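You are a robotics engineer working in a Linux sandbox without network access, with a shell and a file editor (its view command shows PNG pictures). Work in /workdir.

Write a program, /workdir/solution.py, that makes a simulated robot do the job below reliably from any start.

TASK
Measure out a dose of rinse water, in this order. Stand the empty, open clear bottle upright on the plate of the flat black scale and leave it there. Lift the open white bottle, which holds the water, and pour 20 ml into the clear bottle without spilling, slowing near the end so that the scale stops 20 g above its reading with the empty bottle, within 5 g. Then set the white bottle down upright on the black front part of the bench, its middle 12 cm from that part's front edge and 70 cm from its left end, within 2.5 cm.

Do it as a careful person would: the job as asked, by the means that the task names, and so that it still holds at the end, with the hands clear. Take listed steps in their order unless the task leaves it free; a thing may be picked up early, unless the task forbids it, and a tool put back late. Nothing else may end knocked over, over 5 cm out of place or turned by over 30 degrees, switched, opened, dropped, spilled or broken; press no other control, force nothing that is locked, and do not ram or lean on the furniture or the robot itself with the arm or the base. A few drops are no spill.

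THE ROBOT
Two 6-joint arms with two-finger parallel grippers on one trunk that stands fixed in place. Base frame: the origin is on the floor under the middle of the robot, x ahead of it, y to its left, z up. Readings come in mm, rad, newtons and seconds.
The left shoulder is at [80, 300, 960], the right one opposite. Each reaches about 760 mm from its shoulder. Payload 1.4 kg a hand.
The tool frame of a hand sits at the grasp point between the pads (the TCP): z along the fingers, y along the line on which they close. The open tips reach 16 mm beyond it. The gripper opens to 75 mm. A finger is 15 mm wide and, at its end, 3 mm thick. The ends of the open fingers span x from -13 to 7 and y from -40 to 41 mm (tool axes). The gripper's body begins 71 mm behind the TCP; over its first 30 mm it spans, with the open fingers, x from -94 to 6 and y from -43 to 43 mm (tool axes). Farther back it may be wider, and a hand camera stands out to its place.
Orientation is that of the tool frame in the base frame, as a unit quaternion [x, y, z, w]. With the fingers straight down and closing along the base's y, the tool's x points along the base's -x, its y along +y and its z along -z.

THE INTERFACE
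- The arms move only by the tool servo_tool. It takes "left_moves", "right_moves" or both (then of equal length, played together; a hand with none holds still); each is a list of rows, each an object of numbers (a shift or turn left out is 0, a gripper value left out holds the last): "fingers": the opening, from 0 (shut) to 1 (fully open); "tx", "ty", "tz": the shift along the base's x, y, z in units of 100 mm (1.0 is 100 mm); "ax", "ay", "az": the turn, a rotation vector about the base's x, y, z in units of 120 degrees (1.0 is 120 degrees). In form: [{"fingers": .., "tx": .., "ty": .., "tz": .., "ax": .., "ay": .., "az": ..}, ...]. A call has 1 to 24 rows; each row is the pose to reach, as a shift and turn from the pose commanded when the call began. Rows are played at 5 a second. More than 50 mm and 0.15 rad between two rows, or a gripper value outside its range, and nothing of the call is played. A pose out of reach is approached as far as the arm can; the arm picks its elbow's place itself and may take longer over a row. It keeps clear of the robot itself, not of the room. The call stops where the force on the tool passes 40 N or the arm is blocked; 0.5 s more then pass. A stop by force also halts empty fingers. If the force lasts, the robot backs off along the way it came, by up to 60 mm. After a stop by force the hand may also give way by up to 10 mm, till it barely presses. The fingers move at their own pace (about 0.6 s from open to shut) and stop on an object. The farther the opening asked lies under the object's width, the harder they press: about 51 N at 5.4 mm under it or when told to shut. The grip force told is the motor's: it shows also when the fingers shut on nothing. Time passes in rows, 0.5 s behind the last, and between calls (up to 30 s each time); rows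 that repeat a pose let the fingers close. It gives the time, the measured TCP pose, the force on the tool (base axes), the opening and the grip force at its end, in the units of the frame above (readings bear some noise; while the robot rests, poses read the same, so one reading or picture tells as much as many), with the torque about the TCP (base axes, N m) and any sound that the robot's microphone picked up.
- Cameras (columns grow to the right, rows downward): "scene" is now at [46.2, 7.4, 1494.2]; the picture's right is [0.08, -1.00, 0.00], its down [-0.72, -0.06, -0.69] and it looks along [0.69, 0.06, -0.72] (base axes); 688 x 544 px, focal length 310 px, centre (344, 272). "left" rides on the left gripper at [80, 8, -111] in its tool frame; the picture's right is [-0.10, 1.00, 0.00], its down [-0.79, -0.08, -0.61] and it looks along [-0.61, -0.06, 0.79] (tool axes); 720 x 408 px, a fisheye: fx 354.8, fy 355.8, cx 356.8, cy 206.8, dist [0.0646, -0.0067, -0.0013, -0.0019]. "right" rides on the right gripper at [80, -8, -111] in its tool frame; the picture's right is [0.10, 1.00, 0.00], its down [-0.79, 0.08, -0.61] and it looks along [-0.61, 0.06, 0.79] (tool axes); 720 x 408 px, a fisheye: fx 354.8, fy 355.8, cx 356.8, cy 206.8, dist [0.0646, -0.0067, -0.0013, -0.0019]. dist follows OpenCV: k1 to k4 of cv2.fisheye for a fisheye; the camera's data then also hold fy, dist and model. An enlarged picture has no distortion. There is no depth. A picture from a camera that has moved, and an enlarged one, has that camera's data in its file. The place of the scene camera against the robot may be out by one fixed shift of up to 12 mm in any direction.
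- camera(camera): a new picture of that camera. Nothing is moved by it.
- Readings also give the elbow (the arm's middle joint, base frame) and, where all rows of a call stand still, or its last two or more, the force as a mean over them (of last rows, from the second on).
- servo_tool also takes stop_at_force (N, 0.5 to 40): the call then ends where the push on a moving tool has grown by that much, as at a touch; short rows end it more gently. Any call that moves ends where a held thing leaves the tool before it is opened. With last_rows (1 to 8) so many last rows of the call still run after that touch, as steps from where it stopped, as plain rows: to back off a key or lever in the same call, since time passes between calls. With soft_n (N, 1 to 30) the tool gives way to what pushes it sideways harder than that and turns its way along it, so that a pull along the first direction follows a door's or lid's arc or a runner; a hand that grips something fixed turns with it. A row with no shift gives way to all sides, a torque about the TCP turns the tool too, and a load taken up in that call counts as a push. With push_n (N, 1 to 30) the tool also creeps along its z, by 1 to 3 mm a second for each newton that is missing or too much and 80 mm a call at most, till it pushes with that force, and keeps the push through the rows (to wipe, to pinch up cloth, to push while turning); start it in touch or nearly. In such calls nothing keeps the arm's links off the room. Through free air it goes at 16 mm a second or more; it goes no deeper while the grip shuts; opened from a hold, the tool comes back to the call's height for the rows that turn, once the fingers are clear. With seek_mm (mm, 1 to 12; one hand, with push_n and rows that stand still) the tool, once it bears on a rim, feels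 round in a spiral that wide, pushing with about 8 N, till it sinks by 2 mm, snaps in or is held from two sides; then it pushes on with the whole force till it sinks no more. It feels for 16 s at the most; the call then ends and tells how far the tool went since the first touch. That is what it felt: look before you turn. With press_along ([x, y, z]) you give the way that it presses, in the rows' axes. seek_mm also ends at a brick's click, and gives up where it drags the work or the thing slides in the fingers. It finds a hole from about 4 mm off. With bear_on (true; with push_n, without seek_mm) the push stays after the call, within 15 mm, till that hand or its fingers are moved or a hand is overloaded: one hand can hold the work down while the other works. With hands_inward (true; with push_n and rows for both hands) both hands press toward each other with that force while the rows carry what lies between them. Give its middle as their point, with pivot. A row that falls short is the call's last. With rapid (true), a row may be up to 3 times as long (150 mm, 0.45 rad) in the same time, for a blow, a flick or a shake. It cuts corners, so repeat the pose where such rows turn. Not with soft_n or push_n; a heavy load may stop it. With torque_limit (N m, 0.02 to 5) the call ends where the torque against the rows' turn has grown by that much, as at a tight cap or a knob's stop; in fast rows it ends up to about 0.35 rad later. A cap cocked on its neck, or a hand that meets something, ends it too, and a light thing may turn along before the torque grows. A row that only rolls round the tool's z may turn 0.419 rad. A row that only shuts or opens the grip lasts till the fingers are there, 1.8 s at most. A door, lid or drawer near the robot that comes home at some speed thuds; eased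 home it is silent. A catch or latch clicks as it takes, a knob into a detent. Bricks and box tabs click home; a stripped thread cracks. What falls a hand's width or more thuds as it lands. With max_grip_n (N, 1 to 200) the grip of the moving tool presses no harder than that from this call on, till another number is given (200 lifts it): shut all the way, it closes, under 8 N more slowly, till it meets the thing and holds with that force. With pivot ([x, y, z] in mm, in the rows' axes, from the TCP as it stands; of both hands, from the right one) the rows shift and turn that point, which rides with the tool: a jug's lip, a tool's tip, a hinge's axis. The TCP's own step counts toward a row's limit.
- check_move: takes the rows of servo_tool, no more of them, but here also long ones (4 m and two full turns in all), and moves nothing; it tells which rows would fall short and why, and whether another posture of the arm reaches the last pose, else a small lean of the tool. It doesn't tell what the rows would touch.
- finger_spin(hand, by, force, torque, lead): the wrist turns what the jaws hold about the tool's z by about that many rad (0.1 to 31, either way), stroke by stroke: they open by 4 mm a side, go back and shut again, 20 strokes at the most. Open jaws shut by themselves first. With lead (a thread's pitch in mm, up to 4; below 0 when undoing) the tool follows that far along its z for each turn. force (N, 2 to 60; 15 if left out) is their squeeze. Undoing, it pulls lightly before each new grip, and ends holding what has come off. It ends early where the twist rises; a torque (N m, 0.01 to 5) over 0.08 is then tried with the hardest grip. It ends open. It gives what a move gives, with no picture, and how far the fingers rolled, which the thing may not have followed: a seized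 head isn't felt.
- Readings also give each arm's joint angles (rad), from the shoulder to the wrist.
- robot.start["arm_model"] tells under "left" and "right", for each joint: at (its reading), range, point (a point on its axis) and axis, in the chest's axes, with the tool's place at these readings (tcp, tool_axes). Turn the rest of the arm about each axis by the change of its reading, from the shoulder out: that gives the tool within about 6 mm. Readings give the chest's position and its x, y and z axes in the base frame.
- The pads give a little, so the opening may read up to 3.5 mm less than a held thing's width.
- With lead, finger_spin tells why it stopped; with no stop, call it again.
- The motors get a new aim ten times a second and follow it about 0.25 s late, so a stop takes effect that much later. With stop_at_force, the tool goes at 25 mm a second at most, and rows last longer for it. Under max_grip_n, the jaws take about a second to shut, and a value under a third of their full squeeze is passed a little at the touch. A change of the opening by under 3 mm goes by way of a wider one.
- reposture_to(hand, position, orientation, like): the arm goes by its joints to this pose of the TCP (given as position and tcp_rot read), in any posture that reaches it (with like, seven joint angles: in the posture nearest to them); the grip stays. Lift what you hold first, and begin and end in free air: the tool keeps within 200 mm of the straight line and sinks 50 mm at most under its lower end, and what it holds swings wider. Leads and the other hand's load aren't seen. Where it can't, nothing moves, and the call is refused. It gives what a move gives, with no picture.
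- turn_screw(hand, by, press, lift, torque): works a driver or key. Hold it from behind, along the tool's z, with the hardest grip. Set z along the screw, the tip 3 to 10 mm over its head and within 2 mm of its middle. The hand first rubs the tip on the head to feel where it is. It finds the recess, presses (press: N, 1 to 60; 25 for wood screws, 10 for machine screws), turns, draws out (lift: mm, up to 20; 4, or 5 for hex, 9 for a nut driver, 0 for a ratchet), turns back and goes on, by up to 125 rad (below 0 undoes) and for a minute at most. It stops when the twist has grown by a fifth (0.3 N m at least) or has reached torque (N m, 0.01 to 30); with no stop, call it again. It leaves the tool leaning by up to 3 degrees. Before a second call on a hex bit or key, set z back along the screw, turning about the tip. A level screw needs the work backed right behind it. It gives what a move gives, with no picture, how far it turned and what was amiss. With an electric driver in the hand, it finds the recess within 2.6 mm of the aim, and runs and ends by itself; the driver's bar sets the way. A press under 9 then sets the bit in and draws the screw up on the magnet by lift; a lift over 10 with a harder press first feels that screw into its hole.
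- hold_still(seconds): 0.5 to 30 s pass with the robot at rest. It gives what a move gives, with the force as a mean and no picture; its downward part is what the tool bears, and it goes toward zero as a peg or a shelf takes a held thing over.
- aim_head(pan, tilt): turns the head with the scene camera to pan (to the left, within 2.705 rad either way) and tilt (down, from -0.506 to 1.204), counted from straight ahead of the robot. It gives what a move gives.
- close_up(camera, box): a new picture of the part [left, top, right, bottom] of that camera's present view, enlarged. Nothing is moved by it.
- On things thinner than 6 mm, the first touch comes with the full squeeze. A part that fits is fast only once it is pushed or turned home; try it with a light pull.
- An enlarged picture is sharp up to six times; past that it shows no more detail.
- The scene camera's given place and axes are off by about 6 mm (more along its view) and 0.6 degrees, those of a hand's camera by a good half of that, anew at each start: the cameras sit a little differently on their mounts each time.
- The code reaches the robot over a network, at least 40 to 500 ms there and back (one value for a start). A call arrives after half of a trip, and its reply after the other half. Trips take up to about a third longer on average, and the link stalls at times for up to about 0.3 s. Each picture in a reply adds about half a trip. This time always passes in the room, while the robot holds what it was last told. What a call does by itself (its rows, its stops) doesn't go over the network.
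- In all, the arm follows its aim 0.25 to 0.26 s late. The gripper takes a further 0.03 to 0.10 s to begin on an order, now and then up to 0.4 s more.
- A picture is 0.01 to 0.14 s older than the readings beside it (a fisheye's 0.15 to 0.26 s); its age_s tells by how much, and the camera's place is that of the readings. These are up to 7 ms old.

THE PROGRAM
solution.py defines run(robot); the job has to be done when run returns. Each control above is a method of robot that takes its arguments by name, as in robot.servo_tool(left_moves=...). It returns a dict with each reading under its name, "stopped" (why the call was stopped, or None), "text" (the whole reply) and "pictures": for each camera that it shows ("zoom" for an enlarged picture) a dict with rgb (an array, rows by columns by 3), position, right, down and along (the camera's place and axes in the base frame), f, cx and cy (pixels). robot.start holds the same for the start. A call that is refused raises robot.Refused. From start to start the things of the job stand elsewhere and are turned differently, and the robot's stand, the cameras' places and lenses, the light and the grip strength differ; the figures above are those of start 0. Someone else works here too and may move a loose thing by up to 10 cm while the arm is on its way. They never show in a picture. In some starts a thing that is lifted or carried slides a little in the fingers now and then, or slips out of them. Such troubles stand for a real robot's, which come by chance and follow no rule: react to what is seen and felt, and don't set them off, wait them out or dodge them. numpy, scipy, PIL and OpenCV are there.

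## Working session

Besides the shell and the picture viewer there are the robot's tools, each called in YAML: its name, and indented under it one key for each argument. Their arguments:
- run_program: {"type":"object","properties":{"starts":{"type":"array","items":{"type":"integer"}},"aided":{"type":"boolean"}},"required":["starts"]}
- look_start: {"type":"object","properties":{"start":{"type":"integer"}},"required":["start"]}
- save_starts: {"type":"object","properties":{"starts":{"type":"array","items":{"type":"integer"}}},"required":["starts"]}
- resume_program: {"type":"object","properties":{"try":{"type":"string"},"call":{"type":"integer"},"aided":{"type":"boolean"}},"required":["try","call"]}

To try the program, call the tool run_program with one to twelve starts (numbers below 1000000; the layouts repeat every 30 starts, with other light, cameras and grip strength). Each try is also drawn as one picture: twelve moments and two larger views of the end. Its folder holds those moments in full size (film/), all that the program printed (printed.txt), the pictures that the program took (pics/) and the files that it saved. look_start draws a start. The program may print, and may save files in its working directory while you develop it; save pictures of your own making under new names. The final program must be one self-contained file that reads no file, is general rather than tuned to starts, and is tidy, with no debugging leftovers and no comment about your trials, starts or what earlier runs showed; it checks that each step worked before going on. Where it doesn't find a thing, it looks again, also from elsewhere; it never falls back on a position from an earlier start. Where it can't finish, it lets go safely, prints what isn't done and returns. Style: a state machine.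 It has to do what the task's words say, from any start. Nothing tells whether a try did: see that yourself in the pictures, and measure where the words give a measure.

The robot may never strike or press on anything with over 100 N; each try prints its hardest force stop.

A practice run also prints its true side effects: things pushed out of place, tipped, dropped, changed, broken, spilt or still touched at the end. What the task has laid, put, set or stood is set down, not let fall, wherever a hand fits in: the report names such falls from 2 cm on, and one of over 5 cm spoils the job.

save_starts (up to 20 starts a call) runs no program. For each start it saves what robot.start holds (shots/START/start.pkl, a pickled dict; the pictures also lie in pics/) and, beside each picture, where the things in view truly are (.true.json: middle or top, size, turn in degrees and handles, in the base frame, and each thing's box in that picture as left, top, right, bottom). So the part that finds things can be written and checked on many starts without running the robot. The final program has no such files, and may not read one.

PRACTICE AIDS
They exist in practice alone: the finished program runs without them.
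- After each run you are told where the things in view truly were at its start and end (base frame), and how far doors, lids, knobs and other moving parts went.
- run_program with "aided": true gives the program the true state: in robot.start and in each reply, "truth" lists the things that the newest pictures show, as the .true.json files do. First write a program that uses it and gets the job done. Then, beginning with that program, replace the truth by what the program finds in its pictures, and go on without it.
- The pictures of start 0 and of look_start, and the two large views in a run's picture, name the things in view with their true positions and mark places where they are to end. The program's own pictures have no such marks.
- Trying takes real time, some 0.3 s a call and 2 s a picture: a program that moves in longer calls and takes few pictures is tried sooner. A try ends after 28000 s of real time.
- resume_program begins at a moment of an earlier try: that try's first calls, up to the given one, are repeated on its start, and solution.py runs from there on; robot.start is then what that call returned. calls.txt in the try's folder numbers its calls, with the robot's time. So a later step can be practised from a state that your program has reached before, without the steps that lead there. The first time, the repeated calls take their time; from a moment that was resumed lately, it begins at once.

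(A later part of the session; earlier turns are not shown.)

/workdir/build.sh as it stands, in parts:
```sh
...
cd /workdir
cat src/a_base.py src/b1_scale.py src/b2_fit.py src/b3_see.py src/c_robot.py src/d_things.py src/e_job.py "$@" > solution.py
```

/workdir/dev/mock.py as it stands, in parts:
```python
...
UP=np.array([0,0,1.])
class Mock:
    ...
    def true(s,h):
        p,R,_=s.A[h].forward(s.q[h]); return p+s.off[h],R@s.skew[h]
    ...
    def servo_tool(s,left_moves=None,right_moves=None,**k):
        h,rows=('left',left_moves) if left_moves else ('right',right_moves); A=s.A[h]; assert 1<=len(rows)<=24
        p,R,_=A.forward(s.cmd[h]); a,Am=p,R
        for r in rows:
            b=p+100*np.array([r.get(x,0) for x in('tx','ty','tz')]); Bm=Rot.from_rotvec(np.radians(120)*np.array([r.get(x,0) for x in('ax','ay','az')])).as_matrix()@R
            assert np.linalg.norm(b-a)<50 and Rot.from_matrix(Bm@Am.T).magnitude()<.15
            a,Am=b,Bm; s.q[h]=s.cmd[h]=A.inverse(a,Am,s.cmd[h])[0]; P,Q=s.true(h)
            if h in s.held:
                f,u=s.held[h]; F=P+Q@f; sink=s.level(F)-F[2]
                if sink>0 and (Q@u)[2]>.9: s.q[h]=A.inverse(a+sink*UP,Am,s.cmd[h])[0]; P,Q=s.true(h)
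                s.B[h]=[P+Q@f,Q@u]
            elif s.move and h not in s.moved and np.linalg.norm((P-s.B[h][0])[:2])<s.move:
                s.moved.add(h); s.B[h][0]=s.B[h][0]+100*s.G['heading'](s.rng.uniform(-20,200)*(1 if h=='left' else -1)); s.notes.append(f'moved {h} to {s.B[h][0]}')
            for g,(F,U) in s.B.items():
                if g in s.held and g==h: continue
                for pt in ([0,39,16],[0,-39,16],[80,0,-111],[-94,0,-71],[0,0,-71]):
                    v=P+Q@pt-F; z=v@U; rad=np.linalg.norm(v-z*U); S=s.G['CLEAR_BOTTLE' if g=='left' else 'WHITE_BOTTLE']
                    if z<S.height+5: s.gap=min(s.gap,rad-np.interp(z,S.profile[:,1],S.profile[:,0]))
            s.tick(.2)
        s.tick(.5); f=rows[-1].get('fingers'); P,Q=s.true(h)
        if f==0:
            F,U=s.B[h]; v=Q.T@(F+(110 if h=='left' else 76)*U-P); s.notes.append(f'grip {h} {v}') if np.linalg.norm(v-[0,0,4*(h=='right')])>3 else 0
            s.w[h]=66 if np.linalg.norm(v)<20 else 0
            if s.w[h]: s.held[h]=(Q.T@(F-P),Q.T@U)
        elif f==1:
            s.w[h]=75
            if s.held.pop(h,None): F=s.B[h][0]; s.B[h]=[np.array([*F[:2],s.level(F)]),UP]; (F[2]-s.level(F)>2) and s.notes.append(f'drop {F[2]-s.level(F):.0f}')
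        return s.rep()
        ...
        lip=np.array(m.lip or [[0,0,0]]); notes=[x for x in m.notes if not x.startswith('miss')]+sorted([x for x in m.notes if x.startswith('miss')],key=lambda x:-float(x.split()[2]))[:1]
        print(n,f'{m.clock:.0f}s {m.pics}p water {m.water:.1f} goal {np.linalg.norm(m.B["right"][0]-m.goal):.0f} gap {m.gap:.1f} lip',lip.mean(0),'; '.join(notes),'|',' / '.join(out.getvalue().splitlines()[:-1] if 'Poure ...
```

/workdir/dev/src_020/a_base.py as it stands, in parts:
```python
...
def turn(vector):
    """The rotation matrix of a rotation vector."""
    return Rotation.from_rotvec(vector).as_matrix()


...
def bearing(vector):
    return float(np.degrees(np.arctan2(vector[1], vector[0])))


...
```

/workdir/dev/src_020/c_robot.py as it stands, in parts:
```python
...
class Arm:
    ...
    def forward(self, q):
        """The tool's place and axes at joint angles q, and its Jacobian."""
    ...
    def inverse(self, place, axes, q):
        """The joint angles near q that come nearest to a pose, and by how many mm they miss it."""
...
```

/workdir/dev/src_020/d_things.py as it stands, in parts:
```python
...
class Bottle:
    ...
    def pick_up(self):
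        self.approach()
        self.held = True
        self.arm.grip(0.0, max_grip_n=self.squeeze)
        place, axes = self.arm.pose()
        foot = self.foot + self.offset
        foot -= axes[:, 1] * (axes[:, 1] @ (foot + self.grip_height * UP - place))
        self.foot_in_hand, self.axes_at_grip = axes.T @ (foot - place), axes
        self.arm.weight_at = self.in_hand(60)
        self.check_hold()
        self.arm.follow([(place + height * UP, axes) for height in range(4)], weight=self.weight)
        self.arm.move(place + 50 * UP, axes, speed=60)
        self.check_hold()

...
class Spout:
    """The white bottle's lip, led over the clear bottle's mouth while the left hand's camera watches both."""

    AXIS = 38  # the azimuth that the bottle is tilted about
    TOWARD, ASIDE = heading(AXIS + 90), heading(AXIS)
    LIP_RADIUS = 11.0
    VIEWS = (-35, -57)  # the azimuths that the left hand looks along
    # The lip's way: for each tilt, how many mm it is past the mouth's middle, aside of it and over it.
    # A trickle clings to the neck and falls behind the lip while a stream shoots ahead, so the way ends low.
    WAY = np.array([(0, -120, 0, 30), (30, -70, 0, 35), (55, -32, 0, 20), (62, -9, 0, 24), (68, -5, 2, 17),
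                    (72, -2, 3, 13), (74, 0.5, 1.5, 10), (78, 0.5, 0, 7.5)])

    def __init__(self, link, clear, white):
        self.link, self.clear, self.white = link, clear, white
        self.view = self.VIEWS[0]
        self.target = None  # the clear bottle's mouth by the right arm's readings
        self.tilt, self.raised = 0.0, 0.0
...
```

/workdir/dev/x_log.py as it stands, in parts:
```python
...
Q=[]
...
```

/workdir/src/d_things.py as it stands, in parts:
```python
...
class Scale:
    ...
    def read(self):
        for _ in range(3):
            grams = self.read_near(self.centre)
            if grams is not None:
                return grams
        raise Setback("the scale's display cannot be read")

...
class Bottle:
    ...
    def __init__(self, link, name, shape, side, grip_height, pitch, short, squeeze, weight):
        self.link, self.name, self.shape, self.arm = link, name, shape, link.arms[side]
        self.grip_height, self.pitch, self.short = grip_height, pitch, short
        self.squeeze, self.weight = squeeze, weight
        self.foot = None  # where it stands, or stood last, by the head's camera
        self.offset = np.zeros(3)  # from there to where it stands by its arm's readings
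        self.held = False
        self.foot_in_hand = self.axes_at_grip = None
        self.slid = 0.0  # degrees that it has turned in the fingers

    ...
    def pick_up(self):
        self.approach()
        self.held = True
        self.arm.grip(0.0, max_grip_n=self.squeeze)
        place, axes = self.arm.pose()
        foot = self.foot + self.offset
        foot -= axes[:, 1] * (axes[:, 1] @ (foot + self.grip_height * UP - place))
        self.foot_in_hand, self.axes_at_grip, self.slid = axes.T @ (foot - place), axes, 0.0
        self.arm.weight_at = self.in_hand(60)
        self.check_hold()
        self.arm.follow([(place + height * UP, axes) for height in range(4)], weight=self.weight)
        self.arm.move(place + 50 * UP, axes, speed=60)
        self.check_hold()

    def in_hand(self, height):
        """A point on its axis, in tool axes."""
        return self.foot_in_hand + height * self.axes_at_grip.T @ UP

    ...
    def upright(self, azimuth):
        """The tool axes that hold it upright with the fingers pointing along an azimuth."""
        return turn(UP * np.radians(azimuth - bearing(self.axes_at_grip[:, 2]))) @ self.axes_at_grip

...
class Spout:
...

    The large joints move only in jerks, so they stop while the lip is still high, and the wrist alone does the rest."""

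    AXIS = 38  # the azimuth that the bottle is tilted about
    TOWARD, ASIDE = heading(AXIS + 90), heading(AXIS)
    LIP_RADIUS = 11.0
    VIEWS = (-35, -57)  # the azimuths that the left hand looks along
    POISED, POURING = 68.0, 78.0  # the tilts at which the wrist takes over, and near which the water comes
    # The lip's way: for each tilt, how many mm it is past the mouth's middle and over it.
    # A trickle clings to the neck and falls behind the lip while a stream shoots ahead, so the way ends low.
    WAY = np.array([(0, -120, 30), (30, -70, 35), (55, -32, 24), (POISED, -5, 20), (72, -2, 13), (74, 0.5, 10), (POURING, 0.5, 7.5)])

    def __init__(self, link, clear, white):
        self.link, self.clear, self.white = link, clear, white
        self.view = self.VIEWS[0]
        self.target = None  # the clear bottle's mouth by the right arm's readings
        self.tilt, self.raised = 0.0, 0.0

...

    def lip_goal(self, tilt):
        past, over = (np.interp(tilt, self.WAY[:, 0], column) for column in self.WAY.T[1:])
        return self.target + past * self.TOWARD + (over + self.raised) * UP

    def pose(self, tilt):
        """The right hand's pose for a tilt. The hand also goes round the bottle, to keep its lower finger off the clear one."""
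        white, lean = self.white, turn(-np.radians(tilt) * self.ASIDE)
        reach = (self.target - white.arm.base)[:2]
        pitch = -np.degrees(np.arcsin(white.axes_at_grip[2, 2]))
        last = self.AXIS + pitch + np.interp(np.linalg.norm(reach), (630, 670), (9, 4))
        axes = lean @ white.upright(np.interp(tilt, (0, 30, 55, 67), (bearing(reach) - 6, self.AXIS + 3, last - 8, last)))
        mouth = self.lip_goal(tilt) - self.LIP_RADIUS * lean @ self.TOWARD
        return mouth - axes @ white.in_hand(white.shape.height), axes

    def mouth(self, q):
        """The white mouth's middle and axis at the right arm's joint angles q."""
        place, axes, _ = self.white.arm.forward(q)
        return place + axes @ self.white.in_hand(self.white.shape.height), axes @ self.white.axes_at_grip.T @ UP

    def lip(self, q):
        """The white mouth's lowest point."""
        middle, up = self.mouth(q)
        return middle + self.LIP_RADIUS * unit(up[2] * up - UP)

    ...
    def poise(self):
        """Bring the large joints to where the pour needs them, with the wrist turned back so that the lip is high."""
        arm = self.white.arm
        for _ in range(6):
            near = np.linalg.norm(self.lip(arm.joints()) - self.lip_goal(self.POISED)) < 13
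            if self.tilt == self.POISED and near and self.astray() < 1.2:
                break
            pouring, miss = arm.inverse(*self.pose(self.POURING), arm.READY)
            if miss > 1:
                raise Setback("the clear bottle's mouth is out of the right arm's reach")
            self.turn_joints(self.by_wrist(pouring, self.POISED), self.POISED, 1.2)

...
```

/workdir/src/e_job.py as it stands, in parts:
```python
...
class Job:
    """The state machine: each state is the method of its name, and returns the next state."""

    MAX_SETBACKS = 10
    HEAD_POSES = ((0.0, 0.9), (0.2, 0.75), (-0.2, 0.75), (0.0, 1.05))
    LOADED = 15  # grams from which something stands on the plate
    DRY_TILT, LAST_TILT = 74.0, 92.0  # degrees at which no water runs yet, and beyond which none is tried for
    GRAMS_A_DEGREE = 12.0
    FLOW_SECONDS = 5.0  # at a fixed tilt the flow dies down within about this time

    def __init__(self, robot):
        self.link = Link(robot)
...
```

```bash
cd /workdir && python - <<'E'
p='dev/mock.py'; s=open(p).read()
s=s.replace("""        p,R,_=A.forward(s.cmd[h]); a,Am=p,R
""","""        p,R,_=A.forward(s.cmd[h]); a,Am=p,R
        if 'right' in s.held and s.B['right'][1][2]<.8 and s.rng.random()<float(os.environ.get('SLIDE',0)):
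            ang=s.rng.uniform(2,7); M=Rot.from_rotvec([0,-np.radians(ang),0]).as_matrix(); f,u=s.held['right']; c=f+90*u
            s.held['right']=(c+M@(f-c),M@u); P,Q=s.true('right'); s.B['right']=[P+Q@s.held['right'][0],Q@M@u]; s.notes.append(f'slide {ang:.0f}@{np.degrees(np.arccos(s.B["right"][1][2])):.0f}')
""")
s=s.replace("""'lip',lip.mean(0)""","""'lip',lip.mean(0)""").replace("lip',lip.mean(0),","lip',lip.mean(0),'%.1f'%np.linalg.norm(lip[:,:2],axis=1).max(),")
open(p,'w').write(s)
E
SLIDE=0.06 python dev/mock.py 3 0 | cut -c1-330
```

```text
0 238s 82p water 0.0 goal 228 gap 4.0 lip [0. 0. 0.] 0.0 slide 2@73; slide 4@67; slide 5@64; slide 2@65; slide 2@69; miss right 130 at [709.9 -71.3 941.6] | the pour was cut short / the pour was cut short / AIM: the white bottle has turned too far in the fingers / RECOVER: the right arm cannot reach [657.  -3. 963.] / RECOVER: t
1 880s 372p water 19.6 goal 5 gap 1.6 lip [-0.  -0.2  6.7] 1.3 slide 5@53; slide 2@78; slide 6@75; slide 3@78; slide 7@73; slide 3@63; slide 3@73; slide 7@61 | the pour was cut short / the pour was cut short / AIM: the white bottle has turned too far in the fingers / the pour was cut short / the pour was cut short / AIM: the whi
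2 297s 111p water 19.0 goal 7 gap 3.6 lip [-0.5  0.   6.8] 0.6 slide 4@67; slide 6@65 | 
3 338s 131p water 19.8 goal 14 gap 3.7 lip [-0.2 -0.3  7. ] 0.6 slide 5@66; slide 2@74 | the pour was cut short
4 743s 267p water 19.4 goal 6 gap 4.0 lip [1.  0.9 6.9] 1.7 slide 5@73; slide 4@73; slide 3@67; slide 5@63; slide 4@62; slide 4@54; slide 4@72; slide 7@70; slide 3@62; slide 4@62 | the pour was cut short / the pour was cut short / AIM: the white bottle has turned too far in the fingers / the pour was cut short / the pour was cut
5 258s 93p water 20.0 goal 1 gap 4.3 lip [0.7 0.7 7. ] 1.3  | 
6 480s 197p water 17.7 goal 4 gap 3.1 lip [-0.4 -0.1  7. ] 0.9 slide 6@72; slide 2@76; slide 2@76 | the pour was cut short / the pour was cut short / the pour was cut short / the pour was cut short
7 322s 124p water 20.1 goal 6 gap 4.4 lip [-0.7 -0.5  6.7] 1.1 slide 5@76; slide 3@79 | the pour was cut short
8 264s 98p water 20.3 goal 1 gap 3.7 lip [-0.7 -0.   7. ] 0.8  | 
9 263s 97p water 22.1 goal 2 gap 4.5 lip [ 0.2 -0.2  6.9] 0.5  | 
10 256s 93p water 17.7 goal 8 gap 3.8 lip [0.4 1.1 7. ] 1.5 slide 6@78 | 
11 325s 126p water 19.5 goal 3 gap 4.2 lip [-0.8 -1.1  6.7] 1.5 slide 6@74 | the pour was cut short
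12 517s 188p water 18.2 goal 1 gap 3.5 lip [0.2 1.  7.1] 1.3 slide 6@74; slide 2@75; slide 2@74; slide 4@72 | the pour was cut short / the pour was cut short / the pour was cut short / AIM: the white bottle has turned too far in the fingers
13 406s 161p water 20.5 goal 6 gap 3.2 lip [-0.6 -1.7  7.3] 2.3 slide 5@70; slide 4@75; slide 4@64 | the pour was cut short / the pour was cut short
14 761s 269p water 19.8 goal 2 gap 3.4 lip [-0.6 -0.3  6.8] 0.8 slide 4@73; slide 7@69; slide 7@70; slide 2@73; slide 3@66; slide 4@73; slide 7@64; slide 2@76; slide 3@66 | the pour was cut short / the pour was cut short / the pour was cut short / AIM: the white bottle has turned too far in the fingers / the pour was cut short /
15 564s 212p water 20.0 goal 3 gap 4.3 lip [-1.3 -1.8  7. ] 2.5 slide 4@76; slide 5@69; slide 3@76; slide 5@74 | the pour was cut short / the pour was cut short / the pour was cut short / AIM: the white bottle has turned too far in the fingers
16 323s 124p water 20.8 goal 4 gap 4.0 lip [-0.5 -0.1  6.8] 0.7 slide 3@76 | the pour was cut short
17 299s 111p water 19.9 goal 1 gap 4.6 lip [-0.4 -0.3  6.9] 0.7 slide 5@70 | the pour was cut short
18 970s 376p water 6.7 goal 169 gap 4.6 lip [-0.8 -1.1  6.8] 1.6 slide 4@76; slide 3@75; slide 3@77; slide 3@78; slide 4@64; slide 2@54; slide 4@77; slide 3@77; slide 5@70; slide 3@75; slide 4@66; slide 2@74; slide 5@72; slide 7@70 | the pour was cut short / the pour was cut short / the pour was cut short / AIM: the white bottle
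19 540s 194p water 19.1 goal 5 gap 2.8 lip [-0.4  0.2  6.9] 0.6 slide 5@66; slide 2@66; slide 4@66; slide 6@72; slide 3@67; slide 5@66 | the pour was cut short / the pour was cut short / AIM: the white bottle has turned too far in the fingers / the pour was cut short
20 1054s 444p water 12.0 goal 133 gap 3.8 lip [-0.7 -0.7  6.9] 1.1 slide 4@76; slide 5@77; slide 4@63; slide 3@78; slide 3@71; slide 3@77; slide 4@75; slide 4@76; slide 3@70; slide 7@76; slide 4@75; slide 6@67 | the pour was cut short / the pour was cut short / the pour was cut short / AIM: the white bottle has turned too far in
21 258s 94p water 18.9 goal 1 gap 4.0 lip [0.7 0.2 6.9] 1.0  | 
22 391s 148p water 20.1 goal 5 gap 4.3 lip [-0.6 -1.   7.2] 1.5 slide 7@53; slide 2@65 | the pour was cut short / the white bottle stands off its goal
23 975s 386p water 19.0 goal 6 gap 3.6 lip [-0.4 -1.1  7.2] 1.4 slide 6@73; slide 4@73; slide 3@72; slide 6@71; slide 5@65; slide 3@73; slide 6@75; slide 3@76; slide 3@54; slide 6@75; slide 2@63 | the pour was cut short / the pour was cut short / the pour was cut short / AIM: the white bottle has turned too far in the fingers / 
24 375s 150p water 18.3 goal 2 gap 3.0 lip [-0.6 -0.1  6.9] 0.8 slide 3@74; slide 3@78 | the pour was cut short / the pour was cut short
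25 324s 125p water 19.9 goal 8 gap 4.5 lip [-0.5 -0.4  6.7] 0.8 slide 2@76 | the pour was cut short
26 571s 215p water 21.1 goal 1 gap 4.7 lip [-0.   0.4  6.9] 0.7 slide 5@73; slide 3@66; slide 2@70; slide 5@74 | the pour was cut short / the pour was cut short / the pour was cut short / the pour was cut short / AIM: the white bottle has turned too far in the fingers
27 350s 137p water 20.9 goal 15 gap 4.1 lip [-0.4  0.1  7. ] 0.8 slide 4@66; slide 5@74 | the pour was cut short
28 474s 167p water 18.1 goal 3 gap 3.1 lip [0.8 1.5 7.1] 1.9 slide 6@74; slide 3@74; slide 6@65 | the pour was cut short / the pour was cut short / AIM: the white bottle has turned too far in the fingers
29 353s 135p water 19.4 goal 4 gap 3.3 lip [-0.5 -1.1  6.7] 1.4 slide 3@73; slide 3@72 | the pour was cut short / the pour was cut short
```

```bash
cd /workdir && python - <<'E'
p='src/d_things.py'; s=open(p).read()
s=s.replace("""    # The lip's way: for each tilt, how many mm it is past the mouth's middle and over it.
""","""    # The lip's way: for each tilt, how many mm it is past the mouth's middle, aside of it and over it.
""")
a=s.index('    WAY = '); b=s.index('\n',a)
s=s[:a]+"""    WAY = np.array([(0, -120, -40, 30), (30, -70, -25, 35), (55, -32, 0, 24), (POISED, -5, 0, 20),
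                    (72, -2, 0, 13), (74, 0.5, 0, 10), (POURING, 0.5, 0, 7.5)])"""+s[b:]
a=s.index('    def lip_goal('); b=s.index('    def mouth(')
s=s[:a]+'''    def lip_goal(self, tilt):
        past, aside, over = (np.interp(tilt, self.WAY[:, 0], column) for column in self.WAY.T[1:])
        return self.target + past * self.TOWARD + aside * self.ASIDE + (over + self.raised) * UP

    def pose(self, tilt, farther=0.0):
        """The right hand's pose for a tilt.

        The hand also goes round the bottle, as far as its reach allows, to keep its lower finger off the clear one."""
        white, lean = self.white, turn(-np.radians(tilt) * self.ASIDE)
        reach = (self.target - white.arm.base)[:2]
        last = self.AXIS + white.pitch_at_grip + np.interp(np.linalg.norm(reach), (630, 670), (9, 4)) + farther
        axes = lean @ white.upright(np.interp(tilt, (0, 30, 55, 67), (bearing(reach) - 6, self.AXIS + 3, last - 8, last)))
        mouth = self.lip_goal(tilt) - self.LIP_RADIUS * lean @ self.TOWARD
        return mouth - axes @ white.in_hand(white.shape.height), axes

'''+s[b:]
s=s.replace("arm.inverse(*self.pose(self.POURING), arm.READY)","arm.inverse(*self.pose(self.POURING, self.white.slid), arm.READY)")
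s=s.replace("""        self.foot_in_hand = self.axes_at_grip = None
""","""        self.foot_in_hand = self.axes_at_grip = self.pitch_at_grip = None
""")
s=s.replace("""        self.foot_in_hand, self.axes_at_grip, self.slid = axes.T @ (foot - place), axes, 0.0
""","""        self.foot_in_hand, self.axes_at_grip = axes.T @ (foot - place), axes
        self.pitch_at_grip, self.slid = -np.degrees(np.arcsin(axes[2, 2])), 0.0
""")
open(p,'w').write(s)
p='src/e_job.py'; s=open(p).read()
s=s.replace("MAX_SETBACKS = 10","MAX_SETBACKS = 20")
open(p,'w').write(s)
E
./build.sh dev/x_log.py; (SLIDE=0.06 python dev/mock.py 3 0 0 8 25 29 22 18 20 6 1 | cut -c1-400 > /tmp/a.txt) & (cd /workdir; SLIDE=0.05 python dev/mock.py 4 0 0 8 25 29 22 4 7 6 1 10 | cut -c1-400 > /tmp/b.txt); wait; cat /tmp/a.txt /tmp/b.txt
```

```text
0 555s 200p water 18.7 goal 7 gap 2.6 lip [-0.2 -0.2  6.8] 0.5 slide 2@73; slide 4@67; slide 5@64; slide 2@65; slide 2@69; slide 4@76 | the pour was cut short / the pour was cut short / AIM: the white bottle has turned too far in the fingers / the pour was cut short
8 263s 98p water 20.3 goal 1 gap 3.7 lip [-0.7 -0.   7. ] 0.8  | 
25 322s 125p water 19.9 goal 8 gap 4.5 lip [-0.5 -0.4  6.7] 0.8 slide 2@76 | the pour was cut short
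29 352s 135p water 19.4 goal 4 gap 3.3 lip [-0.5 -1.1  6.7] 1.4 slide 3@73; slide 3@72 | the pour was cut short / the pour was cut short
22 390s 148p water 20.1 goal 5 gap 4.3 lip [-0.6 -1.   7.2] 1.5 slide 7@53; slide 2@65 | the pour was cut short / the white bottle stands off its goal
18 1816s 733p water 6.7 goal 204 gap 4.6 lip [-0.8 -1.1  6.8] 1.6 slide 4@76; slide 3@75; slide 3@77; slide 3@78; slide 4@64; slide 2@54; slide 4@77; slide 3@77; slide 5@70; slide 3@75; slide 4@66; slide 2@74; slide 5@72; slide 7@70; slide 3@54; slide 6@65; slide 6@71; slide 3@77; slide 7@53; slide 4@77; slide 4@67; slide 3@74; slide 3@62; slide 5@65; slide 5@66; slide 7@71 | the pour was cut shor
20 1716s 752p water 18.4 goal 5 gap 3.8 lip [-0.7 -0.8  6.9] 1.6 slide 4@76; slide 5@77; slide 4@63; slide 3@78; slide 3@71; slide 3@77; slide 4@75; slide 4@76; slide 3@70; slide 7@76; slide 4@75; slide 6@67; slide 6@74; slide 6@64; slide 3@73; slide 4@63; slide 7@73; slide 4@77 | the pour was cut short / the pour was cut short / the pour was cut short / AIM: the white bottle has turned too far in
6 479s 197p water 17.7 goal 4 gap 3.1 lip [-0.4 -0.1  7. ] 0.9 slide 6@72; slide 2@76; slide 2@76 | the pour was cut short / the pour was cut short / the pour was cut short / the pour was cut short
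1 876s 372p water 19.6 goal 5 gap 1.6 lip [-0.  -0.2  6.7] 1.3 slide 5@53; slide 2@78; slide 6@75; slide 3@78; slide 7@73; slide 3@63; slide 3@73; slide 7@61 | the pour was cut short / the pour was cut short / AIM: the white bottle has turned too far in the fingers / the pour was cut short / the pour was cut short / AIM: the white bottle has turned too far in the fingers
0 357s 140p water 19.3 goal 4 gap 3.5 lip [-0.5 -0.7  6.8] 1.3 slide 5@74; slide 7@64 | the pour was cut short / the pour was cut short
8 635s 243p water 18.5 goal 2 gap 3.8 lip [-0.2  0.1  6.9] 0.3 slide 4@76; slide 5@66; slide 3@77; slide 4@69; slide 3@64; slide 3@76 | the pour was cut short / the pour was cut short / the pour was cut short / AIM: the white bottle has turned too far in the fingers / the pour was cut short
25 319s 122p water 20.3 goal 10 gap 3.0 lip [-0.2  0.3  7.1] 0.6 slide 6@66; slide 5@66 | the pour was cut short
29 657s 243p water 19.4 goal 1 gap 3.8 lip [-1.  -1.1  6.7] 1.6 slide 4@71; slide 3@72; slide 4@73; slide 3@65; slide 3@72; slide 3@54; slide 4@66; slide 5@65; slide 3@79 | the pour was cut short / the pour was cut short / the pour was cut short / AIM: the white bottle has turned too far in the fingers / the white bottle stands off its goal
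22 258s 95p water 18.8 goal 3 gap 4.4 lip [0.7 0.9 7. ] 1.4  | 
4 421s 165p water 19.5 goal 5 gap 3.8 lip [-0.8 -0.1  6.7] 1.0 slide 4@67; slide 2@67; slide 5@74; slide 2@74 | the pour was cut short / the pour was cut short / the pour was cut short
7 263s 97p water 21.5 goal 6 gap 4.6 lip [0.3 0.7 6.9] 1.1 slide 3@74 | 
6 602s 229p water 19.7 goal 3 gap 1.6 lip [-0.2  0.6  6.9] 0.9 slide 2@76; slide 7@65; slide 5@75; slide 4@74; slide 6@75 | the pour was cut short / the pour was cut short / the pour was cut short / AIM: the white bottle has turned too far in the fingers / the pour was cut short
1 598s 232p water 20.1 goal 0 gap 3.3 lip [0.6 0.9 7. ] 1.5 slide 3@75; slide 2@75; slide 7@75; slide 6@63 | the pour was cut short / the pour was cut short / the pour was cut short / the pour was cut short / AIM: the white bottle has turned too far in the fingers
10 262s 98p water 21.2 goal 0 gap 3.7 lip [1.  0.7 6.9] 1.6  | 
```

```bash
cd /workdir && ls && ls runs | tail -8 && wc -l src/* solution.py && cat build.sh
```

```text
build.sh
dev
pics
runs
shots
solution.py
src
start0
tbl.py
v
018_start27
018_start28
018_start29
019_start28
020_start18
020_start19
020_start25
020_start28
   122 src/a_base.py
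    80 src/b1_scale.py
   142 src/b2_fit.py
    58 src/b3_see.py
   252 src/c_robot.py
   420 src/d_things.py
   236 src/e_job.py
  1408 solution.py
  2718 total
#!/bin/bash
cd /workdir
cat src/a_base.py src/b1_scale.py src/b2_fit.py src/b3_see.py src/c_robot.py src/d_things.py src/e_job.py "$@" > solution.py
```

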